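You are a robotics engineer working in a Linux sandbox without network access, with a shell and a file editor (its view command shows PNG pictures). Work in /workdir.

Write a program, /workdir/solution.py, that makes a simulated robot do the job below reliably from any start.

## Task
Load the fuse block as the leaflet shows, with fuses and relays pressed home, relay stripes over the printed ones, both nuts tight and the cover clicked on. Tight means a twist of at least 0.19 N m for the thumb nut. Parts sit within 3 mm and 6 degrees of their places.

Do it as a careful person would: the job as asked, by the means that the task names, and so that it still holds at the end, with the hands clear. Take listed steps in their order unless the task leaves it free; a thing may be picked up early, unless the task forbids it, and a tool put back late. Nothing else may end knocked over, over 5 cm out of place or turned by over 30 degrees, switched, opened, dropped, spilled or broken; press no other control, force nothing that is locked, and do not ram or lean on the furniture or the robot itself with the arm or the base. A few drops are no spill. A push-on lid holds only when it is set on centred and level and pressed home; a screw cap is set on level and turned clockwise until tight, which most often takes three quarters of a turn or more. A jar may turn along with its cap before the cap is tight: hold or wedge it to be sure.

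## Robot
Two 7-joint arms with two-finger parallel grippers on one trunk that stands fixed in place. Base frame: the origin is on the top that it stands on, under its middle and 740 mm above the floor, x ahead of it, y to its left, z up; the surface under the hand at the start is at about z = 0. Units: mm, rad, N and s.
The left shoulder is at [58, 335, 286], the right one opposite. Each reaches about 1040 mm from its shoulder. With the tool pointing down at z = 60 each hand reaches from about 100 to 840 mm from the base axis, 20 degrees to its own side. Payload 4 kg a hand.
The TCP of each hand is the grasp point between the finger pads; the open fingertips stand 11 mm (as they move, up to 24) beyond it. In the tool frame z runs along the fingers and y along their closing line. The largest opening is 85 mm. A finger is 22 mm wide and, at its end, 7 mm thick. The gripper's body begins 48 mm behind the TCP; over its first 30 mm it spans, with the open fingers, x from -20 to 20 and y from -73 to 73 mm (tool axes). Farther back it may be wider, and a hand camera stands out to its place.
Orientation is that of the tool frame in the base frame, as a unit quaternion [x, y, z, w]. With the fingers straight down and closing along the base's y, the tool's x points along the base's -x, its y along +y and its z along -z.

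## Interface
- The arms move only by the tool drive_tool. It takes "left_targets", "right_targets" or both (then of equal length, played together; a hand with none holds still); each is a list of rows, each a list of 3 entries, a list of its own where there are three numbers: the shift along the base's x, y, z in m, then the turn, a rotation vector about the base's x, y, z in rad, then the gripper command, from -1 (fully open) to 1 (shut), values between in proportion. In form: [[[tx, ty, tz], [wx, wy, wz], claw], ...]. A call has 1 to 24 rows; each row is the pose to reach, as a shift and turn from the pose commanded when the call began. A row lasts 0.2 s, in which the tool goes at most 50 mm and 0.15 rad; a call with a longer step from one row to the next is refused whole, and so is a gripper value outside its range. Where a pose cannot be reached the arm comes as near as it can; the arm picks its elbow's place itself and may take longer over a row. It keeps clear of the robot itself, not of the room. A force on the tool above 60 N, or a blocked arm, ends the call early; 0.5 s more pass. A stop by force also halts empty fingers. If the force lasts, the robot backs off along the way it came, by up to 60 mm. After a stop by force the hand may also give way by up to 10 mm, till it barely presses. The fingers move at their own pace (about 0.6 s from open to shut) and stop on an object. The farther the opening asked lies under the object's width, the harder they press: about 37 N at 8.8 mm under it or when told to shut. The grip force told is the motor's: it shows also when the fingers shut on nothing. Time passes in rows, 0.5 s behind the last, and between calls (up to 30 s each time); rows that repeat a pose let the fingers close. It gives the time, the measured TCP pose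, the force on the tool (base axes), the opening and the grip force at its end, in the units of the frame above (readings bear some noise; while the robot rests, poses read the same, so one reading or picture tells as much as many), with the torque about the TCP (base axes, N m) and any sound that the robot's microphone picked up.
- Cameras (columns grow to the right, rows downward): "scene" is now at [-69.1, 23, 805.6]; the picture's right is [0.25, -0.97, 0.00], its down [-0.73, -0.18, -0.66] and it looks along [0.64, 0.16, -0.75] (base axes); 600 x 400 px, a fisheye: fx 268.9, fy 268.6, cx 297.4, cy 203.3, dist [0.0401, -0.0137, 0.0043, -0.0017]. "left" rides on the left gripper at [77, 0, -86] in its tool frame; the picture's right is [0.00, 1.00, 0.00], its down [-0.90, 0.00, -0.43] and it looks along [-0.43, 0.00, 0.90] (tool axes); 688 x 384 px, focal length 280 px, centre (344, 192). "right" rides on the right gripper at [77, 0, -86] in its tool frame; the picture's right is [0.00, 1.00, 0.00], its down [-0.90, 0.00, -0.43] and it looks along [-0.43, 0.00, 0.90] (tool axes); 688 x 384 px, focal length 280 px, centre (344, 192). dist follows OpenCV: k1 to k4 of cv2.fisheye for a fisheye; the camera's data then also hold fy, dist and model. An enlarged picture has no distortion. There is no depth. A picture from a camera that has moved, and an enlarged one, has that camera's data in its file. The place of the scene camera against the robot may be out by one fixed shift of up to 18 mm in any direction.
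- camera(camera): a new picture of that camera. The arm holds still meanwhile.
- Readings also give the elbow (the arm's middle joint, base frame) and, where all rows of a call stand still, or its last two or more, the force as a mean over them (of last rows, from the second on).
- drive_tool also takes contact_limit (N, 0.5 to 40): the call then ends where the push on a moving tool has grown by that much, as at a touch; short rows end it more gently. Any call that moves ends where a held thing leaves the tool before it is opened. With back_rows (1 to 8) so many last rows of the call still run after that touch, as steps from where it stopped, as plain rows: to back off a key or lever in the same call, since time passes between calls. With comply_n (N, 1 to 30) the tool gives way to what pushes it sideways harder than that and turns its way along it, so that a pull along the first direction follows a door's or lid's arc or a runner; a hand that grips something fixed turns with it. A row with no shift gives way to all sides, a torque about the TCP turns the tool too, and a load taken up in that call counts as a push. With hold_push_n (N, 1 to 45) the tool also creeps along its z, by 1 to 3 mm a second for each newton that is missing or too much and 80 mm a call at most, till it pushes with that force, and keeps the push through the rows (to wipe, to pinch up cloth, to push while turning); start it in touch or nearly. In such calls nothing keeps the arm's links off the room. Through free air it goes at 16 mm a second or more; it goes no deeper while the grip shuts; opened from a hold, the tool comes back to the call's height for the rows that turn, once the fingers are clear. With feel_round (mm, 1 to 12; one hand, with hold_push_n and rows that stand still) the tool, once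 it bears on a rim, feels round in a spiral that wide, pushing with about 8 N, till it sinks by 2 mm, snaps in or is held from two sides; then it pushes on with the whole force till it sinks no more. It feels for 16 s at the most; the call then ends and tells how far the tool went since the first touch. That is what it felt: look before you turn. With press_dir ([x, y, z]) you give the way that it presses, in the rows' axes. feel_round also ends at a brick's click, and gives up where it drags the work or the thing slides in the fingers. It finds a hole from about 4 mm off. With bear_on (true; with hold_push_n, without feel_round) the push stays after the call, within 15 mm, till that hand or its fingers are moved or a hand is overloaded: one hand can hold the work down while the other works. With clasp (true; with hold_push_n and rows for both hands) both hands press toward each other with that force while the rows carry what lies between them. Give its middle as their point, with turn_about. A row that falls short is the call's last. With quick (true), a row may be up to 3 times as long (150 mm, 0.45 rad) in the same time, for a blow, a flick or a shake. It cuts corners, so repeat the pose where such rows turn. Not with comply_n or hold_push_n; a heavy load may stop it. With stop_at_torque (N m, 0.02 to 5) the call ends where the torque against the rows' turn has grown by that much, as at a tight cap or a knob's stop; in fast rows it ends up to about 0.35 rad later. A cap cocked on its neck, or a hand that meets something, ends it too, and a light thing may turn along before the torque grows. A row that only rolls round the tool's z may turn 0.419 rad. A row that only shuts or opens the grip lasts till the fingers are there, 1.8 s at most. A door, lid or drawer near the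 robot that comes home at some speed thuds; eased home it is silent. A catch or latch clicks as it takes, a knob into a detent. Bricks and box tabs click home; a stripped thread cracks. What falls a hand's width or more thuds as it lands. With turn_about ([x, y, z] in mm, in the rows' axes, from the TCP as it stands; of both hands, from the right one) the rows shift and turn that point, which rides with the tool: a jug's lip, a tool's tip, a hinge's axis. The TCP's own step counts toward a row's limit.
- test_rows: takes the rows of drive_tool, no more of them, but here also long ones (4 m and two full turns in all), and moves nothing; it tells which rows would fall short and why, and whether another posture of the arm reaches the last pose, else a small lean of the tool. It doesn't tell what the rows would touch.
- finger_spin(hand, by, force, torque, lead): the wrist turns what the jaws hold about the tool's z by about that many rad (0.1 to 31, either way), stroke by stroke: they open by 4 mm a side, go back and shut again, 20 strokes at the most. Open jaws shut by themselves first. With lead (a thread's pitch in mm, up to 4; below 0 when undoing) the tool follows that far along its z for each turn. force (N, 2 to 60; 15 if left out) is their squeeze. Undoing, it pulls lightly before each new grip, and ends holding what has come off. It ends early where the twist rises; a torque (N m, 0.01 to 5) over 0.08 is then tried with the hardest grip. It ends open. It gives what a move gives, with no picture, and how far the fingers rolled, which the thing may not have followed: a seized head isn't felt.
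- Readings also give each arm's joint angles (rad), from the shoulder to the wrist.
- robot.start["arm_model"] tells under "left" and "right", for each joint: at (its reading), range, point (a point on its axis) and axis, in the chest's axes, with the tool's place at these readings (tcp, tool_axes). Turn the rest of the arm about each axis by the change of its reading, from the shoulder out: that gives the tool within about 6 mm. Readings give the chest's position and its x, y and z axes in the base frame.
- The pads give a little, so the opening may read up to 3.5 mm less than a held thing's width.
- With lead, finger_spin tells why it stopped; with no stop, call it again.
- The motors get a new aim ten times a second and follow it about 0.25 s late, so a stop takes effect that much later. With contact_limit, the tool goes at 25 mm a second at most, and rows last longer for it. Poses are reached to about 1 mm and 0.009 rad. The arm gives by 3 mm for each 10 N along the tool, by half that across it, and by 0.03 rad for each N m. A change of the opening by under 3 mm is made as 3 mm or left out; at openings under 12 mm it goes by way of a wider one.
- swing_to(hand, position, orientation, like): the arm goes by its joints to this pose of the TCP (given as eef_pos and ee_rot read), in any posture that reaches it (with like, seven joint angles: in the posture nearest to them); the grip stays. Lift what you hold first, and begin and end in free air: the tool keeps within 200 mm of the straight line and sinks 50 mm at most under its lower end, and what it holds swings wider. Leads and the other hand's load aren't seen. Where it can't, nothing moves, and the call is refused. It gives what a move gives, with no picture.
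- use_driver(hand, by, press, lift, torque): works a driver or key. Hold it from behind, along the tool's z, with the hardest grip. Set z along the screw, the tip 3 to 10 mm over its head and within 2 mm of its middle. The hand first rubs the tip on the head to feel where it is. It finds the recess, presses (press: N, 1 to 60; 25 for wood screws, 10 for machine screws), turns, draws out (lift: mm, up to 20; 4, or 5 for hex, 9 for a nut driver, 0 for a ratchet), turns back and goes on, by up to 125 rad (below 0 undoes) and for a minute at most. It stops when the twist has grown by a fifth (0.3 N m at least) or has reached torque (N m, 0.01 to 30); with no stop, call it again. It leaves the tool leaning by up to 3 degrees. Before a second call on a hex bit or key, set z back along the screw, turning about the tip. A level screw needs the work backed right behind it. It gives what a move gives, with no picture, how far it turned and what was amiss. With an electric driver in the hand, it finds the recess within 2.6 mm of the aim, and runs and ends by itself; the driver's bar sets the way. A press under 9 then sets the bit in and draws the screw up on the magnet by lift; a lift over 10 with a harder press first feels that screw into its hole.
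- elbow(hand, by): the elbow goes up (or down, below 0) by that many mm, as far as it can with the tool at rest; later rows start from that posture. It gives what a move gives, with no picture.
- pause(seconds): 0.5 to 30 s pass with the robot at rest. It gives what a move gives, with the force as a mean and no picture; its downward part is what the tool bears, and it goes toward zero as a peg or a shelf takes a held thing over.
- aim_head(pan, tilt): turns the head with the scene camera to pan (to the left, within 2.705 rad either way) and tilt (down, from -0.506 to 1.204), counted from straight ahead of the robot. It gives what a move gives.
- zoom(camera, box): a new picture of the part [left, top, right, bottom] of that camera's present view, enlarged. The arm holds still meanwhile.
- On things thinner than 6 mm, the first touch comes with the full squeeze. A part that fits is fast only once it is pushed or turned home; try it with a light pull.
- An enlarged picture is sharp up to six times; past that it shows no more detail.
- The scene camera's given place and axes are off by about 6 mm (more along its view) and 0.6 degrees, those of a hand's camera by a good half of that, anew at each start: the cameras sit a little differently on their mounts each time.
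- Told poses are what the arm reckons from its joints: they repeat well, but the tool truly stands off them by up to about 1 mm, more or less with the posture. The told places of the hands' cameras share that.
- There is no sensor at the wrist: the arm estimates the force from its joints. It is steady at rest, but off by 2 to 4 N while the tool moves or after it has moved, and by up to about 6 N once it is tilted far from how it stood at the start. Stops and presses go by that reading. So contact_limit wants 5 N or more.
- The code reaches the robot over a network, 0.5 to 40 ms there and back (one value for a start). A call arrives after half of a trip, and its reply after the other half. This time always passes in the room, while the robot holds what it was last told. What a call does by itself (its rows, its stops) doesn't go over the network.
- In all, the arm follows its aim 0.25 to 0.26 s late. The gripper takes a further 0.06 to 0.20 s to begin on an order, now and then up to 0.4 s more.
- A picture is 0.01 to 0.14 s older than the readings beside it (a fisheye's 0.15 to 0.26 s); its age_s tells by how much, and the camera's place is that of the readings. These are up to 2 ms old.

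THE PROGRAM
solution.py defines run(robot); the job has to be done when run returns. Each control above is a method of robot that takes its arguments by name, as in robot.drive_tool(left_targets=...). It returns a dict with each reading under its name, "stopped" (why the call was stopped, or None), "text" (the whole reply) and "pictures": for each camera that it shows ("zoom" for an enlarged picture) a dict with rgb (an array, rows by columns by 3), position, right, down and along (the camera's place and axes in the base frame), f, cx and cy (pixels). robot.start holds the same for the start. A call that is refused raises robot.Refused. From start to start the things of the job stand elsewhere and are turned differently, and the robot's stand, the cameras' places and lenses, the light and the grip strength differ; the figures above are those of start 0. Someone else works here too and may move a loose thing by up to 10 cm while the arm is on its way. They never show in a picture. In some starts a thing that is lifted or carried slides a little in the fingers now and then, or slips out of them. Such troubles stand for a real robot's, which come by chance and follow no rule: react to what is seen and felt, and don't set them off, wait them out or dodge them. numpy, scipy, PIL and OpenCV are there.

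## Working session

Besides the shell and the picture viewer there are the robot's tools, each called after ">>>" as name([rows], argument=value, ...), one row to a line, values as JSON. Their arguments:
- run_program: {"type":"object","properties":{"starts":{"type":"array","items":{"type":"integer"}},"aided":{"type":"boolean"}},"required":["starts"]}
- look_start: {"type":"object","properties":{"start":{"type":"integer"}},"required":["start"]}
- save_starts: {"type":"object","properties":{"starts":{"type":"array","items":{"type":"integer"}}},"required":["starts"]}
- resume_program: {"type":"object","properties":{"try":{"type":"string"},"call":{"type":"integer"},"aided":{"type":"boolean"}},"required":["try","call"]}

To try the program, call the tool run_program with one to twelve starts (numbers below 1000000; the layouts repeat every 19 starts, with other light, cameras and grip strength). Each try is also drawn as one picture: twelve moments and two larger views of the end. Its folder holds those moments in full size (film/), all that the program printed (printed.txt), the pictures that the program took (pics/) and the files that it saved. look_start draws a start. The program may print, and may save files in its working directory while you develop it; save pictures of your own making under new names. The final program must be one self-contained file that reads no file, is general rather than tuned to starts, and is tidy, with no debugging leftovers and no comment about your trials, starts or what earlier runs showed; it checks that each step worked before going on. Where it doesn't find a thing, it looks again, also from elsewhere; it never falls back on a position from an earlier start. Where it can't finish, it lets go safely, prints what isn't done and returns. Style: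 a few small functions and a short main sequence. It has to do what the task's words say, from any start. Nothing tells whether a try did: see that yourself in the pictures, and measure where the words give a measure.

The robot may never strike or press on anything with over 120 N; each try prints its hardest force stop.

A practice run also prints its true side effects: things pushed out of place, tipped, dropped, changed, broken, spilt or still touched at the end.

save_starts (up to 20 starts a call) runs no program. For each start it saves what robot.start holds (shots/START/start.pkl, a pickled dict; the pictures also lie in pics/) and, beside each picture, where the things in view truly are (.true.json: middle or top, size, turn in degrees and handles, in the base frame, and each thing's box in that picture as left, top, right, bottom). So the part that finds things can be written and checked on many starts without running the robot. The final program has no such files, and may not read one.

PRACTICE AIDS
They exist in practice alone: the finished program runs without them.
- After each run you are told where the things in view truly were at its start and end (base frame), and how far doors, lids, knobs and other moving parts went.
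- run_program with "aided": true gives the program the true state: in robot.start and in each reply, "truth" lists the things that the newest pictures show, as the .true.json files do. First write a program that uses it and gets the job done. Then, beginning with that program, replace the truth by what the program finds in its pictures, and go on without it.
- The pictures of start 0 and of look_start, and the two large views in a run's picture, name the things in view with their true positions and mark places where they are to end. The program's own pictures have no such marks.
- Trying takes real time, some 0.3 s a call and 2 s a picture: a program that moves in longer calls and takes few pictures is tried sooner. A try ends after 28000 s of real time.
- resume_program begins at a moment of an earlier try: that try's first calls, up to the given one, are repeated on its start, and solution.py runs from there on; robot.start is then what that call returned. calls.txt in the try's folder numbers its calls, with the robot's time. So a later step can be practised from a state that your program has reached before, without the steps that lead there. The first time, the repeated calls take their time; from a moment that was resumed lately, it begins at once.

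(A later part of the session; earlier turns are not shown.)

```bash
cd /workdir; cat src/70* src/80*
```

```text
# ---------------------------------------------------------------- choosing grips

Grip = namedtuple("Grip", "tool width")               # the tool's pose in the part's frame
Plan = namedtuple("Plan", "arm pose grip margin landing level")
FINGER = 11.0                                         # half the width of a finger


def upward(pose):
    """The part's axis that points up."""
    index = np.abs(pose[2, :3]).argmax()
    return np.eye(3)[index] * np.sign(pose[2, index])


def tumbles(kind, up):
    """How many quarter turns a part needs before a hand, or two, can take it for seating."""
    return max(0, 1 - up[2] - (kind.tips > 10))


def pinch(kind, up, across, flip, lean=0.0, shared=False):
    """A grip from above. A shared one leaves the part's top end to the other hand."""
    along, sine = np.cross(across, up), np.sin(lean * DEG)
    heights, sides = kind.corners @ up, kind.corners @ across
    level = kind.tips if up[2] > 0 else (kind.solids[0].corners @ up).max() - 14
    level = max(level, heights.min() + 1 + FINGER * abs(sine))
    centre = Z * (kind.tips - FINGER - 4) if shared else kind.middle
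    tip = up * level + across * (sides.min() + sides.max()) / 2 + along * (centre @ along - 16 * sine)
    z = -up * np.cos(lean * DEG) - along * sine
    return Grip(frame(tip - z * fingertip(np.ptp(sides)), z, flip * along), np.ptp(sides))


def laden(kind, grip):
    """Balls that fill the open hand and the part in it."""
    return np.vstack([hand_balls(min(grip.width + 12, 85)), balls(place(inverse(grip.tool), kind.corners), 0)])


def seating(bench, arm, step, grip):
    """The turn on its seat at which the arm can seat a part in this grip, or None."""
    options = []
    for angle in set(step.kind.turns) & {0, 180}:
        tool, shape = bench.block @ step.seat @ spin(angle) @ grip.tool, laden(step.kind, grip)
        swings = (-35, 0, 35) if step.kind is NUT else (0,)
        if all(arm.reaches(tool @ spin(swing), shape) for swing in swings):
            options.append((abs(arm.kinematics.solve(tool)[6]), angle))
    return min(options)[1] if options else None


def free_spots(bench, near, radius):
    """Points with bare table all round them, the nearest first."""
    points = Grid((80, -500), (560, 520), 30).points(0).reshape(-1, 3)
    points = points[BENCH_MAP.read(bench.space, points) > radius]
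    return points[np.argsort(length(points - near))]


def takes(bench, arm, step, giver):
    """The arm's grips for seating a part that it gets from the giver's grip, the better view first."""
    grips = [pinch(step.kind, Z, Y, flip) for flip in (1, -1)]
    grips.sort(key=lambda grip: -grip.tool[:3, 0] @ giver[:3, 2])
    return [grip for grip in grips if seating(bench, arm, step, grip) is not None]


def meeting(bench, arm, step, grip, near):
    """A pose of the part, over bare table if it can be, at which the other hand can take it."""
    hands = frame(np.zeros(3), grip.tool[:3, 2] - Z, grip.tool[:3, 2] + Z)
    points = [*free_spots(bench, near, 60)[:60:2], *free_spots(bench, near, -1)[::5]]
    for take in takes(bench, arm.other, step, grip.tool):
        for point, angle in product(points, (0, 30, -30)):
            pose = frame(point + 130 * Z, -Z, heading((angle - 90 * arm.side) * DEG)) @ inverse(hands)
            joints = arm.posture(pose @ grip.tool, laden(step.kind, grip))
            if joints is not None and all(
                    arm.other.posture(pose @ shift(z=back) @ take.tool, hand_balls(take.width + 14), joints)
                    is not None for back in (0, 50)):
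                return pose
    return None


def direct_grips(kind, pose):
    """Grips that lead to the seat without putting the part down, each with the part's pose."""
    up = upward(pose)
    if up[2] > 0:
        return [(pose @ spin(angle), pinch(kind, up, Y, flip))
                for angle in kind.turns if angle < 180 for flip in (1, -1)]
    if tumbles(kind, up) == 0:
        return [(pose, pinch(kind, up, np.cross(Z, up), flip, shared=True)) for flip in (1, -1)]
    return []


def leads_on(bench, arm, step, pose, grip):
    """Whether the arm can take the part so, and it or the other arm can then seat it."""
    if not arm.reaches(pose @ grip.tool, laden(step.kind, grip)):
        return False
    if upward(pose)[2] > 0:
        return seating(bench, arm, step, grip) is not None
    return meeting(bench, arm, step, grip, pose[:3, 3]) is not None


def landing(bench, arm, step, pose, grip):
    """A pose on bare table where the arm can put the part for a better grip, or None."""
    kind, shape, now = step.kind, laden(step.kind, grip), tumbles(step.kind, upward(pose))
    ups = [up for up in (X, Y, Z, -X, -Y, -Z)
           if up @ grip.tool[:3, 2] < -0.68 and tumbles(kind, up) < max(now, 1)]
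    for up, point, angle in product(ups, free_spots(bench, pose[:3, 3], 50)[:120:2], range(0, 360, 45)):
        spot = resting(kind.solids, up, point, angle)
        low = np.array([ball[:3] for ball in moved(spot @ grip.tool, shape) if ball[2] - ball[3] < 50])
        if BENCH_MAP.read(bench.space, low).min() > 20 and arm.reaches(spot @ grip.tool, shape) and (
                tumbles(kind, up) or any(leads_on(bench, taker, step, *each)
                                         for taker in bench.arms for each in direct_grips(kind, spot))):
            return spot
    return None


def crowding(kind, sighting, tool, opening):
    """The area of other things under the open fingers."""
    top = sighting.top
    taken = (~top.seen if sighting.level else top.layer("bare") < 0.01).astype(np.uint8)
    own, fingers = np.zeros_like(taken), np.zeros_like(taken)
    for solid in kind.solids:
        paint(own, top.shadow(solid, sighting.pose), 1)
    for side in (-1, 1):
        corners = place(tool, [(x, side * (opening / 2 + y), fingertip(opening) - back)
                               for x in (-FINGER, FINGER) for y, back in ((0, 0), (8, 0), (0, 12), (14, 12))])
        corners = corners[corners[:, 2] < corners[:, 2].min() + 11] if corners[:, 2].min() > 12 else corners
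        paint(fingers, cv2.convexHull(top.grid.pixels(corners).astype(np.float32))[:, 0], 1)
    return (taken & fingers & (1 - cv2.dilate(own, np.ones((5, 5))))).sum() * top.grid.cell ** 2


def plans(bench, step, sighting, tolerance):
    """Ways to take the part, best first: straight to its seat, or by way of a better place."""
    kind, up = step.kind, upward(sighting.pose)

    def roomy(options):
        for (pose, grip), margin in product(options, (6, 3)):
            tool = pose @ grip.tool
            untried = all(gap(tool, other)[0] > 8 or gap(tool, other)[1] > 0.3 for other in bench.blocked)
            if untried and grip.width < 76 and crowding(kind, sighting, tool, grip.width + 2 * margin) <= tolerance:
                yield pose, grip, margin

    arms = sorted(bench.arms, key=lambda arm: length(sighting.pose[:3, 3] - arm.kinematics.foot))
    for arm, (pose, grip, margin) in product(arms, roomy(direct_grips(kind, sighting.pose))):
        if leads_on(bench, arm, step, pose, grip):
            yield Plan(arm, pose, grip, margin, None, sighting.level)
    for lean in (0, 15, -15, 30, -30, 45, -45):
        options = [(sighting.pose, pinch(kind, up, across, flip, lean))
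                   for across in (Y, X, Z) if across @ up == 0 for flip in (1, -1)]
        for arm, (pose, grip, margin) in product(arms, roomy(options)):
            if arm.reaches(pose @ grip.tool, laden(kind, grip)):
                spot = landing(bench, arm, step, pose, grip)
                if spot is not None:
                    yield Plan(arm, pose, grip, margin, spot, sighting.level)


# ---------------------------------------------------------------- handling parts

def squeeze(arm, kind, grip):
    """Shuts the fingers on a part with full force."""
    if abs(arm.grip(grip.width - 12) - grip.width) > 4:
        raise Trouble("the fingers missed the part")
    arm.load = balls(place(inverse(grip.tool), kind.corners), 0)


def release(arm, width, away=50.0):
    """Opens the fingers a little and draws them back."""
    arm.grip(width + 11)
    arm.load = arm.load[:0]
    arm.line(arm.aim @ shift(z=-away))


def measure(kind, guess, views, spread, axes=None, screens=()):
    """A part's pose from close views, and the quality of the fit."""
    axes = shift(*place(guess, kind.middle)) @ (np.eye(4) if axes is None else nudged(axes, -axes[:3, 3]))
    pose, _ = fit(kind.solids, guess, views, spread, axes, screens)
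    return fit(kind.solids, pose, views, np.array(spread) / 2, axes, screens)


def pick(bench, kind, plan):
    """Takes a resting part and lifts it."""
    arm, grip = plan.arm, plan.grip
    arm.other.park()
    arm.width = grip.width + 2 * plan.margin
    arm.travel(shift(z=55) @ plan.pose @ grip.tool)
    middle, yaw = place(plan.pose, kind.middle), 120 / kind.size
    views = [arm.look(middle, 50 + kind.size)]
    pose, quality = measure(kind, plan.pose, views, (2.5, 2.5, 0.5, 0.3, 0.3, yaw), None, arm.fingers())
    if plan.level or quality < 0.55:
        screens = arm.fingers()
        arm.line(shift(z=15) @ arm.aim @ shift(x=-40))
        views.append(arm.look(middle, 50 + kind.size))
        pose, quality = measure(kind, plan.pose, views, (3, 3, 5, 2 * yaw, 2 * yaw, yaw), None, screens)
    note_fit("pick", kind, pose, views[0], quality, len(views), pose[2, :3])  #dev
    if quality < 0.45:
        raise Trouble("the part is no longer there")
    goal = pose @ grip.tool
    arm.line(shift(z=42) @ goal)
    arm.line(goal, step=5, contact_limit=8)
    if gap(arm.pose, goal)[0] > 3.5:
        bench.blocked.append(goal)
        raise Trouble("the fingers came down on something")
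    squeeze(arm, kind, grip)
    arm.line(raised(arm.aim, arm.shape), step=20)


def put_down(arm, grip, pose):
    """Lowers the held part on to the table."""
    arm.travel(shift(z=20) @ pose @ grip.tool)
    arm.line(shift(z=-1) @ pose @ grip.tool, step=2, contact_limit=6)
    arm.grip(grip.width + 11)
    arm.load = arm.load[:0]
    arm.line(shift(z=50) @ arm.aim)


def in_hand(kind, tool, grip, views, screens, depth=2.5):
    """Where a held part truly is: it may have slid or tipped between the pads."""
    best = (None, -1.0)
    for tip, slide in product((0, 14, -14), (0, 6, -6)):
        guess = tool @ shift(x=slide, z=15) @ turn(Y * tip * DEG) @ shift(z=-15) @ inverse(grip.tool)
        spread = (2.5, 1.5, depth, 0.7, 70 / kind.size, 0.7)
        pose, quality = measure(kind, guess, views, spread, tool, screens)
        best = max(best, (pose, quality - 0.1 * bool(tip)), key=lambda each: each[1])
        if best[1] > 0.7:
            break
    note_fit("in hand", kind, best[0], views[0], best[1], (grip.tool @ inverse(tool) @ best[0]), screens=screens)  #dev
    if best[1] < 0.35:
        raise Trouble("the part is not where it should be in the fingers")
    return best[0]


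def by_stripe(pose, view):
    """The relay's pose, turned so that its stripe lies on the white."""
    stripe = np.linspace((-11, 10.5, 26), (11, 10.5, 26), 12)
    return max((pose @ spin(angle) for angle in (0, 90, 180, 270)),
               key=lambda each: np.median(sample(view.rgb, view.project(place(each, stripe))[None])))


def hand_over(bench, giver, step, grip):
    """Passes a lying part to the other hand, which takes it by its top. Gives that hand's grip."""
    taker, kind = giver.other, step.kind
    pose = meeting(bench, giver, step, grip, giver.pose[:3, 3])
    if pose is None:
        raise Trouble("the hands cannot meet")
    giver.travel(pose @ grip.tool)
    options = [take for take in takes(bench, taker, step, grip.tool)
               if taker.posture(pose @ take.tool, hand_balls(take.width + 14), giver.joints) is not None]
    if not options:
        raise Trouble("the hands cannot meet")
    take = options[0]
    taker.width = take.width + 14
    taker.travel(pose @ shift(z=45) @ take.tool)
    views = [taker.look(place(pose, kind.middle), 80)]
    screens = giver.fingers() + taker.fingers()
    taker.line(taker.aim @ shift(x=-45))
    views.append(taker.look(place(pose, kind.middle), 80))
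    pose = in_hand(kind, giver.pose, grip, views, screens)
    if kind is RELAY:
        pose = by_stripe(pose, views[0])
    taker.line(pose @ shift(z=45) @ take.tool)
    taker.line(pose @ shift(z=25) @ take.tool)
    taker.line(pose @ take.tool, step=5, contact_limit=8)
    if gap(taker.pose, pose @ take.tool)[0] > 4:
        taker.line(pose @ shift(z=45) @ take.tool)
        raise Trouble("the hands touched")
    squeeze(taker, kind, take)
    release(giver, grip.width)
    giver.park()
    return take


def sight_seat(bench, arm, step, part):
    """Looks at the seat, with the step's part at that pose, and measures the block anew. Gives the view."""
    point, screens = step.seat[:3, 3], bench.loaded() + arm.fingers() + step.kind.screens(part)
    view = arm.look(place(bench.block @ step.seat, step.kind.middle), 90 + step.kind.size)
    pose, quality = fit_block([view], bench.block, screens, point)
    if quality < 0.55:
        pose, quality = bench.search_block([view], bench.block, 40, range(-9, 10, 3), screens)
    note_block(bench, pose, view, quality, screens)  #dev
    if quality < 0.45:
        raise Trouble("the block is no longer there")
    bench.block = shift(*place(pose, point) - place(levelled(pose), point)) @ levelled(pose)
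    return view


def take_aim(bench, arm, step, grip, on_rim=False):
    """Measures the block and the held part in one picture. Gives the grip as it truly is.

    One picture cannot tell how deep the part sits in the fingers; resting on the rim does.
    """
    view = sight_seat(bench, arm, step, arm.pose @ inverse(grip.tool))
    if on_rim:
        error = (arm.pose @ inverse(grip.tool) - bench.block @ step.seat)[2, 3] - step.kind.rim
        grip = Grip(shift(z=np.clip(error, -3, 6)) @ grip.tool, grip.width)
    part = in_hand(step.kind, arm.pose, grip, [view], arm.fingers(), 0.1 if on_rim else 0.8)
    return Grip(inverse(part) @ arm.pose, grip.width)


def height_over(arm, goal):
    return (arm.pose - goal)[2, 3]


def goes_in(arm, kind, goal, start):
    """Lowers the part from the start height till it bears a light push. Tells whether it is past the rim."""
    arm.line(shift(z=start) @ goal, step=4, rest=1)
    arm.line(shift(z=-3) @ goal, step=2, contact_limit=6)
    touch = height_over(arm, goal)
    if touch > 2:
        arm.push(11)
    note("touch", touch, (arm.pose - goal)[:3, 3], arm.reading("ft_force"))  #dev
    return height_over(arm, goal) < max(kind.rim * 0.55, min(touch, kind.rim + 2) - 2.5)


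def insert(bench, arm, step, grip, seat):
    """Brings the held part over its seat and lowers it in, feeling round if it must."""
    kind = step.kind
    hover = 58 - seat[2, 3] - kind.corners[:, 2].min()
    arm.travel(shift(z=hover) @ bench.block @ seat @ grip.tool)
    for _ in range(4):
        grip = take_aim(bench, arm, step, grip)
        goal = bench.block @ seat @ grip.tool
        arm.line(shift(z=hover) @ goal)
        if goes_in(arm, kind, goal, min(kind.rim + 14, hover)):
            return
        grip = take_aim(bench, arm, step, grip, on_rim=True)
        goal = bench.block @ seat @ grip.tool
        arm.line(shift(z=5) @ arm.aim, step=3)
        if goes_in(arm, kind, goal, height_over(arm, goal)):
            return
        arm.push(11, feel_round=3)
        note("felt", (arm.pose - goal)[:3, 3], arm.reading("ft_force"))  #dev
        if height_over(arm, goal) < kind.rim * 0.65:
            return
        arm.line(shift(z=hover - height_over(arm, goal)) @ arm.aim, step=8)
    raise Trouble("the part does not go in")


def click_home(arm, force):
    """Presses straight, then rocking from side to side, then harder. Tells whether it clicked."""
    rocking = [(0, y, 0) for y in (1, 2, 2, 1, 0, -1, -2, -2, -1, 0)]
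    return arm.push(force) or arm.push(force - 4, rocking) or arm.push(force + 8)


def seat_height(bench, arm, step):
    """How far above its seat the step's part is seen to sit."""
    view = sight_seat(bench, arm, step, bench.block @ step.seat)
    seat = bench.block @ step.seat
    screens = bench.loaded() + arm.fingers() + [(solid, bench.block) for solid in BLOCK[:2]]
    pose, quality = measure(step.kind, seat, [view], (0.1, 0.1, 3, 0.1, 0.1, 0.1), None, screens)
    note_fit("seated", step.kind, pose, view, quality, inverse(seat) @ pose, screens=screens)  #dev
    if quality < 0.4:
        del bench.placed[step]
        raise Trouble("the part is not in its seat")
    return (pose - seat)[2, 3]


def seat_part(bench, arm, step, grip):
    """Seats the held part and lets go of it. Tells whether it clicked."""
    angle = seating(bench, arm, step, grip)
    if angle is None:
        raise Trouble("the seat is out of reach")
    insert(bench, arm, step, grip, step.seat @ spin(angle))
    bench.placed[step] = arm, shift(z=45) @ step.seat @ spin(angle) @ grip.tool
    home = step.kind.press and click_home(arm, step.kind.press)
    note("pressed", home, (inverse(bench.block @ step.seat) @ arm.pose @ inverse(grip.tool))[:3, 3], arm.reading("ft_force"))  #dev
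    release(arm, grip.width, 45)
    return home


def tamp(bench, arm, step):
    """Presses a part down with the shut fingertips."""
    above, width = arm.aim, arm.width
    top = place(bench.block @ step.seat, Z * (step.kind.corners[:, 2].max() + fingertip(0)))
    arm.grip(0)
    arm.line(nudged(above, top + 14 * Z - above[:3, 3]))
    arm.line(shift(z=-17) @ arm.aim, step=2, contact_limit=6)
    arm.push(step.kind.press + 10)
    arm.line(above)
    arm.grip(width)


def finish(bench, step, clicked_home):
    """Checks a placed part by sight, and presses or screws it down as far as it needs."""
    arm, above = bench.placed[step]
    if gap(arm.pose, bench.block @ above)[0] > 25:
        arm.width = np.ptp(step.kind.corners[:, 1]) + 11
        arm.travel(bench.block @ above)
    height = seat_height(bench, arm, step)
    if step.kind is NUT and height < 3:
        tighten(bench, arm, step)
        height = seat_height(bench, arm, step) - (step.home - step.seat)[2, 3]
    elif step.kind.press and (height > 2 or not clicked_home):
        tamp(bench, arm, step)
        height = seat_height(bench, arm, step)
    if height > 2.5:
        raise Trouble("the part is not home")


def tighten(bench, arm, step):
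    """Screws a nut down in short strokes, which keep the fingers off the link."""
    away = np.sign(step.seat[0, 3] - np.mean(STUDS, 0)[0])
    flip = np.sign((inverse(bench.block) @ arm.pose)[0, 0]) * np.sign(pinch(NUT, Z, Y, 1).tool[0, 0])
    grip = pinch(NUT, Z, Y, flip)

    def tool(angle, lift=0.0):
        return bench.block @ step.seat @ spin(angle) @ shift(3 * away, 0, lift - 4) @ grip.tool

    tight = 0
    for stroke in range(70):
        if stroke % 6 == 0:
            arm.line(tool(0, 30))
            sight_seat(bench, arm, step, bench.block @ step.seat)
            arm.line(tool(26, 25))
        arm.line(tool(26), step=6, swing=0.14)
        squeeze(arm, NUT, grip)
        arm.line(tool(26, -6))
        tight = tight + 1 if twist(arm, lambda angle: tool(angle, -6)) else 0
        arm.line(nudged(arm.aim, (tool(0) - arm.aim)[2, 3] * Z))
        if tight == 2:
            return release(arm, grip.width, 45)
        arm.grip(grip.width + 9)
    raise Trouble("the nut does not come tight")


def twist(arm, tool):
    """One stroke. Tells whether the nut has come tight."""
    slack = arm.reading("moment")[2]
    reply = arm.line(tool(-26), swing=0.07, rest=2, stop_at_torque=0.22)
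    angle = 26 + rotation_between(tool(26), arm.pose)[2] / DEG
    note("twist", round(angle), round(slack, 2), arm.reading("moment")[2], arm.reading("ft_force"), reply["stopped"])  #dev
    for _ in range(4):
        if arm.reading("moment")[2] - slack > 0.33:
            return True
        if angle < -24 and arm.reading("moment")[2] - slack < 0.15:
            break
        angle -= 3
        arm.line(tool(angle), rest=2)
        note("probe", round(angle), arm.reading("moment")[2], arm.reading("ft_force"))  #dev
    return False
```

```bash
cd /workdir; cat src/90*; cat dev/y1.py dev/hooks.py dev/mk.sh dev/log.py dev/m.sh dev/ed.py dev/common.py dev/t15.py; ls runs | tail -20; nproc; free -g
```

```text
# ---------------------------------------------------------------- the sequence

def attempt(bench, step, tolerance):
    """Fetches and seats one part. Tells whether it is in; it may only have got to a better place."""
    bench.survey()
    clicked_home = False
    if step not in bench.placed:
        left = sum(each.kind is step.kind and each not in bench.seated for stage in STAGES for each in stage)
        plan = next((plan for sighting in islice(sightings(bench, step.kind), left)
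                     for plan in plans(bench, step, sighting, tolerance)), None)
        if plan is None:
            raise Trouble("no such part is within reach")
        note_plan(step, plan)  #dev
        arm, grip = plan.arm, plan.grip
        pick(bench, step.kind, plan)
        if plan.landing is not None:
            put_down(arm, grip, plan.landing)
            return False
        if upward(plan.pose)[2] < 1:
            arm, grip = arm.other, hand_over(bench, arm, step, grip)
        clicked_home = seat_part(bench, arm, step, grip)
    finish(bench, step, clicked_home)
    return True


def let_go(bench):
    """Puts down whatever the hands hold, on bare table."""
    for arm in sorted(bench.arms, key=lambda arm: len(arm.load)):
        with suppress(Trouble):
            if len(arm.load) and arm.opening > arm.width + 5:
                shape = arm.shape
                tools = (nudged(arm.aim, point - arm.aim[:3, 3] + (arm.aim[2, 3] - lowest(moved(arm.aim, shape))) * Z)
                         for point in free_spots(bench, arm.aim[:3, 3], 45))
                tool = next((each for each in tools if arm.reaches(each, shape)), None)
                if tool is not None:
                    put_down(arm, Grip(np.eye(4), arm.opening), tool)
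            arm.load = arm.load[:0]
            arm.grip(min(arm.opening + 8, 85))
            arm.park()


def complete(bench, stage):
    """Does the steps of a stage, coming back to those that fail. Tells whether all are done."""
    for tolerance in (15, 15, 15, 40, 40, 100, 100, 300):
        for step in stage:
            try:
                if step not in bench.seated and any(attempt(bench, step, tolerance) for _ in range(3)):
                    bench.seated.append(step)
            except Trouble as trouble:
                print(f"{step.name}: {trouble}")
                let_go(bench)
    return all(step in bench.seated for step in stage)


def run(robot):
    bench = Bench(robot)
    try:
        bench.calibrate()
        all(complete(bench, stage) for stage in STAGES)
    except Trouble as trouble:
        print(trouble)
    let_go(bench)
    missing = [step.name for stage in STAGES for step in stage if step not in bench.seated]
    print("Not done: " + ", ".join(missing) if missing else "The fuse block is loaded.")
def complete(bench,stage):
    for step in stage:
        for tol in (15,15,15,40,100):
            try:
                if attempt(bench,step,tol): bench.seated.append(step); break
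            except Trouble as t:
                print(step.name,str(t)[:70]); let_go(bench)
                if 'not in sight' in str(t): return False
    return True

# ---- development hooks
import time as _time
np.set_printoptions(precision=2, suppress=True, linewidth=250)
_S={'n':0,'calls':0,'truth':None,'t':0,'k':0}
_LOG=open('log.txt','w')
def note(*a):
    print('[%d|%.0f]'%(_S['calls'],_S['t']),*[round(x,2) if isinstance(x,float) else x for x in a],file=_LOG,flush=True)
_print=print
def print(*a,**k):
    _print(*a,**k)
    if 'file' not in k: note('PRINT',*a)
def note_call(arm,control,reply):
    _S['t']=reply.get('time_s',_S['t'])
    if 'truth' in reply: _S['truth']=reply['truth']
    extra=[l for l in reply['text'].splitlines() if not l.split(':')[0].startswith(('left_','right_','chest','head','time_s','truth','left joints','right joints','stops so far'))]
    if control!='zoom' and (reply['stopped'] or any(extra)): note('  call',arm.name,control,' | '.join(extra).replace('the force on the tool changed by as much as was asked; the commanded pose now lies on the row\'s line, as far along as the tool got','CONTACT')[:260])
def _save(tag,im):
    _S['n']+=1; name='d%03d_%s.jpg'%(_S['n'],tag.replace(' ','')); cv2.imwrite(name,np.clip(im,0,255).astype(np.uint8)[:,:,::-1]); return name[:4]
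def _overlay(view,solids,pose,screens=()):
    im=np.clip(view.rgb,0,255).astype(np.uint8)
    try: p,n,o=edge_points(solids,pose,view,screens,1.5)
    except ValueError: return im
    for a in view.project(p): cv2.circle(im,tuple((a*16).astype(int).tolist()),14,(255,0,255),-1,cv2.LINE_AA,4)
    return im
def _short(x):
    return np.append(x[:3,3],np.degrees(rotation_between(np.eye(4),x))).round(1) if getattr(x,'shape',0)==(4,4) else x
def note_fit(tag,kind,pose,view,q,*more,screens=()):
    note(tag,_save(tag,_overlay(view,kind.solids,pose,screens)),'q',float(q),'at',place(pose,kind.middle).round(1),'up',upward(pose),*[_short(m) for m in more])
def note_block(bench,pose,view,q,screens):
    note('block',_save('block',_overlay(view,BLOCK,pose,screens)),'q',float(q),_short(inverse(bench.block)@pose))
def note_survey(bench,views):
    t=bench.top; im=t.rgb*(.35+.65*t.seen[...,None]); note('survey',_save('survey',np.rot90(im)[:,::-1]),_short(bench.block),'cpu',_time.process_time())
def note_plan(step,plan):
    note('PLAN',step.name,plan.arm.name,'w',plan.grip.width,'m',plan.margin,'z',(plan.pose@plan.grip.tool)[:3,2],'landing',None if plan.landing is None else (plan.landing[:3,3].round(),upward(plan.landing)))
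class _Count:
    def __init__(s,r): s._r=r
    def __getattr__(s,k):
        f=getattr(s._r,k)
        if k in('start','Refused'): return f
        def g(**a):
            _S['calls']+=1; return f(**a)
        return g
_run=run
def run(robot): _run(_Count(robot))
#!/bin/bash
# mk.sh final | mk.sh - | mk.sh extra1.py,extra2.py
cd /workdir; python3 - "$@" <<'P'
import sys; sys.path.insert(0,'dev')
from common import source
a=sys.argv[1]
if a=='final': s=source()
else: s=source(dev=True)+open('dev/hooks.py').read()+''.join(open('dev/'+f).read() for f in a.split(',') if f!='-')
open('solution.py','w').write(s.rstrip()+'\n'); compile(s,'solution.py','exec'); print(len(s.splitlines()),'lines')
P
#!/usr/bin/env python3
# log.py run from_call to_call [all]
import sys,glob,re
r=sorted(glob.glob('/workdir/runs/%s*'%sys.argv[1]))[0]; a,b=int(sys.argv[2]),int(sys.argv[3]); prev=None
L=open(r+'/log.txt').read().splitlines()
for i,l in enumerate(L):
    m=re.match(r'\[(\d+)\|',l)
    if not m or not a<=int(m.group(1))<=b: continue
    if len(sys.argv)<5:
        if ' sink ' in l and i+1<len(L) and (' sink ' in L[i+1] or 'heard' in L[i+1]): continue
        if any(k in l for k in ('survey','spots','calibration v')): continue
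    print(re.sub(r'\|\d+\]',']',re.sub(r' +',' ',l))[:150])
#!/bin/bash
# m.sh run cols scale n1 n2 ...
cd /workdir; r=$(ls -d runs/$1* | head -1); c=$2; s=$3; shift 3; fs=""; for n in "$@"; do fs="$fs $(ls $r/d$(printf %03d $((10#$n)))_*)"; done; python3 dev/mont.py pics/m.png $c $s $fs
def sub(f,a,b):
    import glob
    f=glob.glob('/workdir/src/%s*'%f)[0] if '/' not in f else '/workdir/'+f
    s=open(f).read(); assert s.count(a)==1,(f,a,s.count(a)); open(f,'w').write(s.replace(a,b))
def between(f,a,b,new):
    import glob
    f=glob.glob('/workdir/src/%s*'%f)[0] if '/' not in f else '/workdir/'+f
    s=open(f).read(); assert s.count(a)==1,(f,a,s.count(a)); i=s.index(a); j=s.index(b,i+1) if b else len(s); open(f,'w').write(s[:i]+new+s[j:])
import glob, json, sys, os, time
import numpy as np, cv2
np.set_printoptions(precision=2, suppress=True, linewidth=200)
def source(upto=99,dev=False):
    s=''.join(open(f).read() for f in sorted(glob.glob('/workdir/src/*.py')) if int(os.path.basename(f)[:2])<=upto)
    return s if dev else ''.join(l for l in s.splitlines(True) if not l.rstrip().endswith('#dev'))
def pic(path):
    d=json.load(open(path[:-4]+'.json')); d['rgb']=cv2.imread(path)[:,:,::-1].copy(); return d
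def save(path,im): cv2.imwrite(path,np.clip(im,0,255).astype(np.uint8)[:,:,::-1])
def tile(ims,cols):
    h=max(i.shape[0] for i in ims); w=max(i.shape[1] for i in ims); W=np.zeros((h*((len(ims)+cols-1)//cols),w*cols,3),np.uint8)
    for j,i in enumerate(ims): W[(j//cols)*h:(j//cols)*h+i.shape[0],(j%cols)*w:(j%cols)*w+i.shape[1]]=np.clip(i,0,255)
    return W
DATA=sorted(glob.glob('/workdir/runs/011_*')+glob.glob('/workdir/runs/012_*'))
import sys,pickle; sys.path.insert(0,'dev')
from common import *
exec(source(dev=True))
for r in ('027_start1','027_start3','027_start6'):
    fs=sorted(glob.glob(f'runs/{r}/pics/*zoom*.png'))[:2]; g=white_balance(pic(f'runs/{r}/pics/000_scene.png')['rgb']) if os.path.exists(f'runs/{r}/pics/000_scene.png') else None
    if g is None: g=white_balance(pic(sorted(glob.glob(f'runs/{r}/pics/*scene*.png'))[0])['rgb'])
    views=[View(pic(f),g) for f in fs]
    top=TopView(views,square(shift(320)[:3,3],560,2.),20); m=top.search(BLOCK,[shift(320)@spin(a) for a in range(0,360,5)],420)
    print(r,[(round(x.score),x.pose[:2,3],round(bearing(x.pose[:,0])/DEG)) for x in m[:4]]); p,q=fit_block(views,m[0].pose,[],np.zeros(3),8); print(p[:3,3],q,fit.halo)
014_start0
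015_start0
016_start0
017_start0
018_start0
019_start0
020_start0
021_start0
022_start0
023_start4
024_start0
025_start0
026_start0
027_start1
027_start3
027_start6
028_start1
028_start3
028_start6
028_start7
2
               total        used        free      shared  buff/cache   available
Mem:               3           0           3           0           0           3
Swap:              0           0           0
```

View /workdir/pics/m.png

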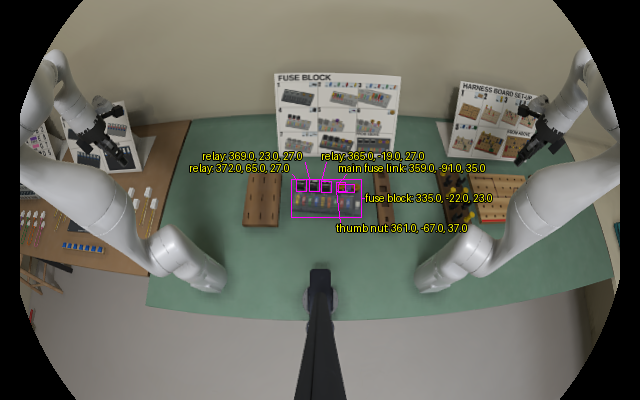

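```bash
cd /workdir; ls runs/028_start7 | grep -v '^d[0-9]' ; for s in 1 3 6 7; do echo == $s; grep -n "PRINT" runs/028_start$s/log.txt | cut -c1-120; done; ls runs/028_start7/film
```

```text
calls.txt
film
film.png
log.txt
pics
printed.txt
solution.py
== 1
30:[106|188] PRINT red fuse 2 no clear way
65:[227|392] PRINT blue fuse 4 stopped in row 6 (left hand): the held thing left the tool; the comman
82:[285|481] PRINT blue fuse 4 the part is not home
89:[304|508] PRINT blue fuse 4 the part is not home
96:[323|534] PRINT blue fuse 4 the part is not home
103:[342|559] PRINT blue fuse 4 the part is not home
199:[679|1165] PRINT relay 2 the arm fell short
208:[704|1208] PRINT relay 2 the fingers came down on something
217:[732|1254] PRINT relay 2 the fingers came down on something
377:[1281|2203] PRINT nut 1 stopped in row 1 (right hand): the held thing left the tool; the comma
539:[1771|2972] PRINT fuse puller no clear way
549:[1802|3012] PRINT fuse puller no clear way
560:[1834|3052] PRINT fuse puller the part is no longer there
579:[1896|3132] PRINT fuse puller no clear way
590:[1931|3176] PRINT fuse puller no clear way
604:[1964|3238] PRINT Not done: blue fuse 4, fuse puller
== 3
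57:[208|397] PRINT green fuse 3 stopped (right hand): the held thing left the tool; the commanded pose
66:[246|473] PRINT green fuse 3 stopped (right hand): the held thing left the tool; the commanded pose
105:[374|710] PRINT yellow fuse 5 no clear way
111:[399|763] PRINT yellow fuse 5 no clear way
117:[425|818] PRINT yellow fuse 5 no clear way
123:[450|870] PRINT yellow fuse 5 no clear way
129:[478|928] PRINT yellow fuse 5 no clear way
141:[526|1022] PRINT orange fuse 6 stopped (left hand): the held thing left the tool; the commanded pose 
209:[741|1402] PRINT relay 1 the fingers came down on something
266:[964|1810] PRINT relay 2 no such part is within reach
271:[976|1828] PRINT relay 2 no such part is within reach
276:[988|1845] PRINT relay 2 no such part is within reach
305:[1076|2004] PRINT relay 3 no such part is within reach
309:[1085|2019] PRINT relay 3 no such part is within reach
313:[1094|2033] PRINT relay 3 no such part is within reach
317:[1103|2048] PRINT relay 3 no such part is within reach
516:[1643|2973] PRINT nut 2 the part is not in its seat
523:[1663|3000] PRINT nut 2 the fingers came down on something
529:[1681|3031] PRINT nut 2 the part is no longer there
533:[1692|3048] PRINT nut 2 no such part is within reach
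537:[1703|3063] PRINT nut 2 no such part is within reach
548:[1741|3115] PRINT fuse puller no clear way
561:[1786|3177] PRINT fuse puller no clear way
572:[1824|3230] PRINT fuse puller no clear way
583:[1868|3302] PRINT fuse puller no clear way
594:[1902|3348] PRINT fuse puller the part is no longer there
608:[1935|3412] PRINT Not done: yellow fuse 5, nut 2, fuse puller
== 6
69:[221|421] PRINT blue fuse 4 no clear way
86:[285|528] PRINT blue fuse 4 the part is not home
116:[366|662] PRINT yellow fuse 5 the part is not home
123:[385|688] PRINT yellow fuse 5 the part is not home
190:[601|1091] PRINT blue fuse 9 no clear way
196:[626|1148] PRINT blue fuse 9 no clear way
203:[651|1203] PRINT blue fuse 9 no clear way
237:[789|1472] PRINT relay 2 no such part is within reach
249:[837|1602] PRINT relay 2 stopped (left hand): the held thing left the tool; the commanded pose 
255:[856|1641] PRINT relay 2 no clear way
276:[937|1817] PRINT relay 3 no such part is within reach
281:[951|1866] PRINT relay 3 no such part is within reach
292:[996|2016] PRINT relay 3 no such part is within reach
323:[1091|2250] PRINT nut 1 no such part is within reach
328:[1109|2336] PRINT nut 1 no such part is within reach
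333:[1127|2422] PRINT nut 1 no such part is within reach
544:[1824|3573] PRINT fuse puller no clear way
545:[1826|3575] PRINT fuse puller no clear way
546:[1828|3578] PRINT fuse puller no clear way
547:[1830|3580] PRINT fuse puller no clear way
548:[1832|3583] PRINT fuse puller no clear way
549:[1834|3585] PRINT cover no clear way
550:[1836|3588] PRINT cover no clear way
551:[1838|3590] PRINT cover no clear way
552:[1840|3593] PRINT cover no clear way
553:[1842|3595] PRINT cover no clear way
554:[1846|3600] PRINT Not done: relay 2, fuse puller, cover
== 7
58:[199|387] PRINT blue fuse 4 no clear way
78:[272|529] PRINT yellow fuse 5 no clear way
84:[298|585] PRINT yellow fuse 5 no clear way
439:[1608|2800] PRINT nut 2 the fingers missed the part
485:[1729|2952] PRINT fuse puller no clear way
502:[1790|3031] PRINT fuse puller no clear way
529:[1852|3127] PRINT The fuse block is loaded.
00_0s.png
01_76s.png
02_139s.png
03_288s.png
04_458s.png
05_804s.png
06_993s.png
07_1373s.png
08_1691s.png
09_2308s.png
10_2697s.png
11_3127s.png
```

```bash
cd /workdir; for s in 1 3 6 7; do echo == $s; grep -E "survey" runs/028_start$s/log.txt | awk '{$2="";print}' | sed 's/  */ /g' | cut -c1-90 | awk 'NR%1==0' | head -60; done | cut -c1-80 | head -170
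```

```text
== 1
[8|12] d001 [329.9 -43.5 0. 0. 0. -87.9] cpu 2.89
[42|82] d002 [323.1 -55.3 0. 0. 0. -88. ] cpu 5.37
[95|170] d010 [323.1 -55.5 0. 0. 0. -87.8] cpu 7.64
[120|208] d013 [323.1 -55.5 0. 0. 0. -87.8] cpu 9.24
[172|287] d021 [323.1 -55.6 0. 0. 0. -87.7] cpu 11.18
[217|373] d029 [323.2 -55.9 0. 0. 0. -87.7] cpu 13.26
[233|398] d032 [322.8 -55.7 0. 0. 0. -87.6] cpu 14.64
[293|492] d042 [322.2 -55.7 0. 0. 0. -87.4] cpu 16.85
[312|518] d047 [322.1 -55.6 0. 0. 0. -87.4] cpu 18.02
[331|544] d052 [322.1 -55.6 0. 0. 0. -87.5] cpu 19.2
[350|570] d057 [322.2 -55.7 0. 0. 0. -87.4] cpu 20.32
[402|671] d065 [322. -56. 0. 0. 0. -87.2] cpu 22.95
[447|755] d073 [320.5 -56.3 0. 0. 0. -87.2] cpu 25.03
[501|847] d081 [320.5 -56. 0. 0. 0. -87.2] cpu 27.27
[528|896] d084 [320.9 -56.1 0. 0. 0. -87.2] cpu 28.85
[578|980] d092 [320.5 -56. 0. 0. 0. -87.3] cpu 30.79
[608|1039] d099 [320.5 -56.6 0. 0. 0. -86.9] cpu 32.75
[666|1136] d107 [322.3 -57.1 0. 0. 0. -87.4] cpu 36.43
[688|1178] d109 [322.1 -57. 0. 0. 0. -87.3] cpu 39.1
[713|1221] d112 [322. -57. 0. 0. 0. -87.1] cpu 42.09
[741|1271] d115 [322.2 -57. 0. 0. 0. -87.3] cpu 44.96
[762|1312] d118 [322.3 -57. 0. 0. 0. -87.3] cpu 47.94
[830|1409] d128 [323.2 -57.1 0. 0. 0. -87.5] cpu 52.14
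[878|1495] d138 [322.3 -56.9 0. 0. 0. -87.4] cpu 55.86
[903|1552] d145 [321.2 -56.8 0. 0. 0. -87.5] cpu 58.16
[1289|2212] d163 [325.4 -55.5 0. 0. 0. -87.7] cpu 62.89
[1318|2247] d169 [332.3 -56.3 0. 0. 0. -88.6] cpu 64.21
[1746|2938] d187 [344.5 -66.9 0. 0. 0. -86.9] cpu 69.37
[1777|2979] d193 [344.6 -67.1 0. 0. 0. -86.9] cpu 73.56
[1808|3019] d199 [344.5 -67.1 0. 0. 0. -87. ] cpu 77.75
[1840|3059] d205 [344.7 -67. 0. 0. 0. -87. ] cpu 81.64
[1903|3141] d217 [344.8 -67. 0. 0. 0. -87. ] cpu 89.67
[1937|3183] d224 [344.9 -67.1 0. 0. 0. -86.9] cpu 94.32
== 3
[8|12] d001 [252.3 -2.5 0. 0. 0. 88.9] cpu 2.83
[43|87] d002 [250.1 -8.8 0. 0. 0. 88.9] cpu 5.4
[71|138] d006 [250.2 -8.8 0. 0. 0. 88.9] cpu 7.4
[115|221] d014 [249.9 -8.8 0. 0. 0. 88.9] cpu 10.35
[135|263] d017 [249.8 -8.8 0. 0. 0. 88.9] cpu 11.73
[179|343] d025 [249.3 -9.2 0. 0. 0. 88.9] cpu 13.58
[216|411] d029 [249.4 -9.2 0. 0. 0. 88.9] cpu 15.59
[253|482] d034 [249.3 -9.2 0. 0. 0. 89. ] cpu 17.69
[299|560] d042 [249. -8.6 0. 0. 0. 88.9] cpu 19.75
[319|601] d045 [249.2 -8.7 0. 0. 0. 89. ] cpu 21.21
[363|681] d053 [249. -8.7 0. 0. 0. 88.9] cpu 23.33
[388|734] d056 [248.9 -8.7 0. 0. 0. 88.9] cpu 25.39
[413|788] d059 [249. -8.7 0. 0. 0. 88.9] cpu 27.44
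[439|842] d062 [249.1 -8.7 0. 0. 0. 88.9] cpu 29.49
[464|895] d065 [249. -8.8 0. 0. 0. 88.9] cpu 31.59
[492|952] d068 [249.1 -8.7 0. 0. 0. 88.9] cpu 33.63
[513|996] d071 [249. -8.8 0. 0. 0. 89. ] cpu 35.13
[532|1032] d074 [249.1 -8.7 0. 0. 0. 88.9] cpu 36.61
[577|1115] d082 [249. -8.8 0. 0. 0. 89. ] cpu 38.83
[598|1144] d085 [249. -8.8 0. 0. 0. 88.9] cpu 40.05
[643|1224] d093 [248.9 -9.1 0. 0. 0. 88.8] cpu 41.82
[688|1303] d101 [249. -9.1 0. 0. 0. 88.8] cpu 43.87
[733|1382] d109 [248.7 -9.1 0. 0. 0. 88.8] cpu 46.0
[748|1412] d112 [248.9 -9.1 0. 0. 0. 88.8] cpu 49.03
[843|1585] d125 [248.9 -9.1 0. 0. 0. 88.8] cpu 69.11
[958|1801] d144 [248.6 -9. 0. 0. 0. 88.7] cpu 92.1
[970|1818] d147 [248.6 -9. 0. 0. 0. 88.7] cpu 95.03
[982|1836] d150 [248.6 -8.9 0. 0. 0. 88.7] cpu 98.01
[994|1853] d153 [248.6 -8.9 0. 0. 0. 88.7] cpu 100.91
[1024|1906] d157 [248.7 -8.9 0. 0. 0. 88.7] cpu 103.97
[1073|1997] d167 [248.4 -8.9 0. 0. 0. 88.7] cpu 107.95
[1082|2012] d169 [248.5 -8.9 0. 0. 0. 88.7] cpu 110.95
[1091|2026] d171 [248.4 -9. 0. 0. 0. 88.7] cpu 113.91
[1100|2041] d173 [248.4 -9. 0. 0. 0. 88.7] cpu 116.95
[1109|2055] d175 [248.4 -9. 0. 0. 0. 88.7] cpu 119.95
[1161|2152] d185 [248. -8.7 0. 0. 0. 88.7] cpu 123.79
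[1190|2209] d192 [247.9 -8.7 0. 0. 0. 88.6] cpu 125.59
[1617|2920] d210 [246.2 1.8 0. 0. 0. 84. ] cpu 130.39
[1652|2985] d219 [243.3 -6.7 0. 0. 0. 86. ] cpu 133.28
[1671|3011] d222 [243. -6.9 0. 0. 0. 86.1] cpu 135.12
[1688|3041] d225 [243. -6.9 0. 0. 0. 86.1] cpu 137.05
[1699|3056] d227 [243.1 -6.9 0. 0. 0. 86.1] cpu 138.78
[1710|3071] d229 [243.1 -6.9 0. 0. 0. 86.1] cpu 140.54
[1748|3125] d234 [243.2 -6.8 0. 0. 0. 86.1] cpu 144.1
[1793|3187] d241 [243.1 -6.8 0. 0. 0. 86.1] cpu 148.72
[1831|3240] d246 [243.2 -6.9 0. 0. 0. 86.1] cpu 152.19
[1875|3312] d251 [243.1 -6.9 0. 0. 0. 86.2] cpu 156.15
[1908|3354] d257 [243. -6.9 0. 0. 0. 86.1] cpu 159.29
== 6
[8|11] d001 [337.2 -0.1 0. -0. -0. -94.5] cpu 2.95
[42|81] d002 [338.8 10.1 0. -0. -0. -94.5] cpu 5.4
[69|131] d005 [338.8 10.1 0. -0. -0. -94.5] cpu 7.28
[114|215] d013 [338.3 10. 0. -0. -0. -94.4] cpu 9.66
[160|297] d021 [338.1 9.9 0. -0. -0. -94.3] cpu 11.66
[210|399] d031 [339.1 6.7 0. -0. -0. -93.5] cpu 13.92
[235|441] d034 [339.1 6.7 0. -0. -0. -93.5] cpu 15.5
[293|539] d044 [339.1 6.9 0. -0. -0. -93.5] cpu 17.81
[310|562] d049 [339. 7. 0. -0. -0. -93.4] cpu 18.93
[374|672] d061 [339. 6.5 0. -0. -0. -93.2] cpu 22.03
[393|698] d066 [339. 6.5 0. -0. -0. -93.3] cpu 23.24
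[410|722] d071 [339.2 6.5 0. -0. -0. -93.2] cpu 24.45
[466|820] d081 [339. 6.6 0. -0. -0. -93.3] cpu 27.03
[522|924] d091 [338.5 6.3 0. -0. -0. -93.3] cpu 29.51
[565|1007] d099 [338.1 6.1 0. -0. -0. -93.3] cpu 31.67
[590|1062] d102 [338.1 6.2 0. -0. -0. -93.3] cpu 33.05
[615|1117] d105 [338. 6.2 0. -0. -0. -93.3] cpu 34.54
[640|1172] d108 [338.3 6.1 0. -0. -0. -93.3] cpu 36.31
[664|1228] d111 [338.1 6.1 0. -0. -0. -93.3] cpu 38.13
[714|1318] d119 [337.8 6.2 0. -0. -0. -93.4] cpu 40.45
[779|1420] d127 [338.2 6.1 0. -0. -0. -93.4] cpu 44.78
[797|1512] d130 [338.1 6.2 0. -0. -0. -93.4] cpu 315.9
[822|1568] d133 [337.8 6.2 0. -0. -0. -93.4] cpu 319.23
[845|1616] d136 [338. 6.2 0. -0. -0. -93.4] cpu 322.51
[867|1654] d139 [337.8 6.2 0. -0. -0. -93.4] cpu 325.68
[889|1707] d142 [338.1 6.2 0. -0. -0. -93.4] cpu 328.24
[944|1826] d149 [337.7 6.2 0. -0. -0. -93.3] cpu 465.47
[958|1905] d152 [337.5 6.2 0. -0. -0. -93.4] cpu 719.22
[985|1964] d155 [338.3 6.1 0. -0. -0. -93.4] cpu 722.48
[1003|2056] d158 [337.8 6.2 0. -0. -0. -93.4] cpu 1202.29
[1055|2160] d166 [337.4 6.2 0. -0. -0. -93.3] cpu 1206.46
[1080|2201] d173 [337.4 6.1 0. -0. -0. -93.4] cpu 1208.74
[1097|2286] d176 [337.8 6.1 0. -0. -0. -93.4] cpu 2340.2
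[1115|2372] d179 [337.8 6.1 0. -0. -0. -93.4] cpu 3360.82
[1133|2458] d182 [337.8 6.1 0. -0. -0. -93.4] cpu 4535.14
[1381|2860] d197 [342.9 6.6 0. -0. -0. -92.2] cpu 4539.13
[1806|3541] d215 [355. 1.4 0. 0. 0. -89.3] cpu 4544.16
== 7
[10|20] d001 [331.5 -57.2 0. -0. -0. -91.3] cpu 3.01
[44|91] d002 [333.7 -46.7 0. -0. -0. -91.3] cpu 5.49
[89|177] d010 [333.6 -46.7 0. -0. -0. -91.3] cpu 7.78
[140|268] d018 [333.9 -46.9 0. -0. -0. -91.2] cpu 9.84
[185|354] d026 [333.9 -46.9 0. -0. -0. -91.1] cpu 12.21
[213|412] d029 [333.7 -46.9 0. -0. -0. -91.1] cpu 13.93
[261|499] d037 [333.6 -46.6 0. -0. -0. -91.3] cpu 16.05
[287|556] d040 [333.6 -46.6 0. -0. -0. -91.4] cpu 18.31
[312|610] d043 [333.4 -46.5 0. -0. -0. -91.3] cpu 20.53
[370|703] d051 [333.1 -46.4 0. -0. -0. -91.3] cpu 23.04
[422|789] d059 [332.5 -46.2 0. -0. -0. -91.4] cpu 25.21
[479|891] d067 [332.1 -46.4 0. -0. -0. -91.3] cpu 27.37
[537|987] d075 [332. -46.8 0. -0. -0. -91.2] cpu 29.46
[580|1070] d083 [331.7 -47. 0. -0. -0. -91.2] cpu 31.41
[624|1155] d091 [331.9 -46.7 0. -0. -0. -91.2] cpu 34.72
[667|1220] d094 [331.7 -46.7 0. -0. -0. -91.2] cpu 37.54
[711|1304] d102 [331.3 -46.4 0. -0. -0. -91.2] cpu 41.4
[731|1347] d105 [331. -46.3 0. -0. -0. -91.2] cpu 44.34
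[751|1385] d108 [331.1 -46.4 0. -0. -0. -91.1] cpu 47.41
[771|1418] d111 [331.1 -46.4 0. -0. -0. -91.1] cpu 50.5
[816|1506] d119 [331.3 -46.5 0. -0. -0. -91.2] cpu 53.98
[841|1553] d126 [331.3 -46.5 0. -0. -0. -91.2] cpu 56.12
[1216|2165] d144 [334.8 -44.8 0. -0. -0. -92.9] cpu 60.59
[1616|2810] d160 [335.8 -25.9 0. -0. -0. -93.7] cpu 65.37
[1675|2877] d166 [334.9 -22.5 0. -0. -0. -95.2] cpu 67.34
[1736|2961] d176 [334.9 -22.5 0. -0. -0. -95.3] cpu 74.08
[1797|3040] d187 [334.7 -22.5 0. -0. -0. -95.3] cpu 81.1
[1825|3083] d195 [334.1 -22.4 0. -0. -0. -95.2] cpu 84.18
```

```bash
cd /workdir; ls runs/028_start6/pics | sed -n '1,14p'; ls runs/028_start6/pics | wc -l; sed -n '1,12p;1078,1092p' runs/028_start6/calls.txt | cut -c1-220; dev/log.py 028_start6 1076 1160 all; du -sh runs; df -h /workdir | tail -1
```

```text
000_left.json
000_left.png
000_right.json
000_right.png
000_scene.json
000_scene.png
002_scene.json
002_scene.png
008_zoom.json
008_zoom.png
009_zoom.json
009_zoom.png
014_zoom.json
014_zoom.png
480
1 1.3 s aim_head
2 1.3 s camera
3 5.8 s swing_to
4 6.6 s drive_tool
5 10.6 s swing_to
6 11.4 s drive_tool
7 11.4 s zoom
8 11.4 s zoom
9 16.6 s swing_to
10 19.5 s swing_to
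11 20.2 s drive_tool
12 20.2 s zoom
1078 2200.7 s zoom
1079 2204.7 s swing_to
1080 2207.5 s swing_to
1081 2208.8 s drive_tool
1082 2208.8 s zoom
1083 2240.0 s swing_to
1084 2242.8 s swing_to
1085 2245.6 s swing_to
1086 2246.3 s drive_tool
1087 2249.1 s swing_to
1088 2250.3 s drive_tool
1089 2250.3 s zoom
1090 2281.4 s drive_tool
1091 2282.6 s drive_tool
1092 2285.3 s swing_to
[1080] survey d173 [337.4 6.1 0. -0. -0. -93.4] cpu 1208.74
[1080] spots 290/0.71@195,-80 253/0.51@483,-208 138/0.25@493,-221 92/0.20@470,-424 44/0.08@425,-521 -12/-0.02@534,620
[1084] examine d174 q 0.99 at [200.8 -85.3 7. ] up [0. 0. 1.] 314.52 0.87295115 0
[1091] examine d175 q 0.91 at [ 488.9 -214.8 7. ] up [0. 0. 1.] 309.82 0.8549135 0
[1091] PRINT nut 1 no such part is within reach
[1097] survey d176 [337.8 6.1 0. -0. -0. -93.4] cpu 2340.2
[1097] spots 286/0.71@195,-79 278/0.67@196,-79 250/0.51@483,-208 136/0.24@493,-221 82/0.18@470,-424 62/0.10@425,-521
[1102] examine d177 q 0.99 at [200.5 -85.6 7. ] up [0. 0. 1.] 317.58 0.8767973 0
[1109] examine d178 q 0.91 at [ 489. -214.8 7. ] up [0. 0. 1.] 309.98 0.8577204 0
[1109] PRINT nut 1 no such part is within reach
[1115] survey d179 [337.8 6.1 0. -0. -0. -93.4] cpu 3360.82
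[1115] spots 285/0.70@195,-80 257/0.52@483,-208 143/0.26@493,-221 82/0.18@470,-424 48/0.08@425,-521 -13/-0.02@560,620
[1120] examine d180 q 0.99 at [200.8 -85.3 7. ] up [0. 0. 1.] 318.11 0.87320274 0
[1127] examine d181 q 0.92 at [ 489. -214.9 7. ] up [0. 0. 1.] 310.91 0.8579172 0
[1127] PRINT nut 1 no such part is within reach
[1133] survey d182 [337.8 6.1 0. -0. -0. -93.4] cpu 4535.14
[1133] spots 290/0.71@195,-80 252/0.51@485,-208 138/0.25@493,-221 84/0.18@470,-424 69/0.12@425,-521 -7/-0.01@587,620
[1137] examine d183 q 0.99 at [200.7 -85.4 7. ] up [0. 0. 1.] 316.18 0.87148917 0
[1137] PLAN nut 1 right w 26.0 m 6 z [ 0. 0. -1.] landing None
[1144] pick d184 q 0.73 at [203.3 -84.5 7.1] up [0. 0. 1.] 1 [-0. 0. 1.]
[1151] block d185 q 0.79 [-0.7 2.1 0.7 0.2 -0.1 -0.2]
[1151] in hand d186 q 0.73 at [366.3 -38.9 64.8] up [0. 0. 1.] [-1.4 -1.3 0.2 0. 1. 0. ]
[1154] call right drive_tool stopped in row 13 (right hand): CONTACT
[1154] touch -0.46 [ 0.26 0.2 -0.46] [ 2.4 -0.1 0.7]
[1154] pressed 0 [-1.57 -1.07 -0.62] [ 2.4 -0.1 0.7]
[1157] block d187 q 0.95 [-0.2 -0.1 -0.8 0.1 -0. 0.1]
[1157] seated d188 q 0.81 at [367.1 -36.8 43.1] up [0. 0. 1.] [-0. 0. -0.1 0. -0. -0. ]
[1159] block d189 q 0.91 [ 0. 0. 0.4 0.1 0.1 -0.1]
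1.2G	runs
/dev/vda        252G  2.7G   79G   4% /
```

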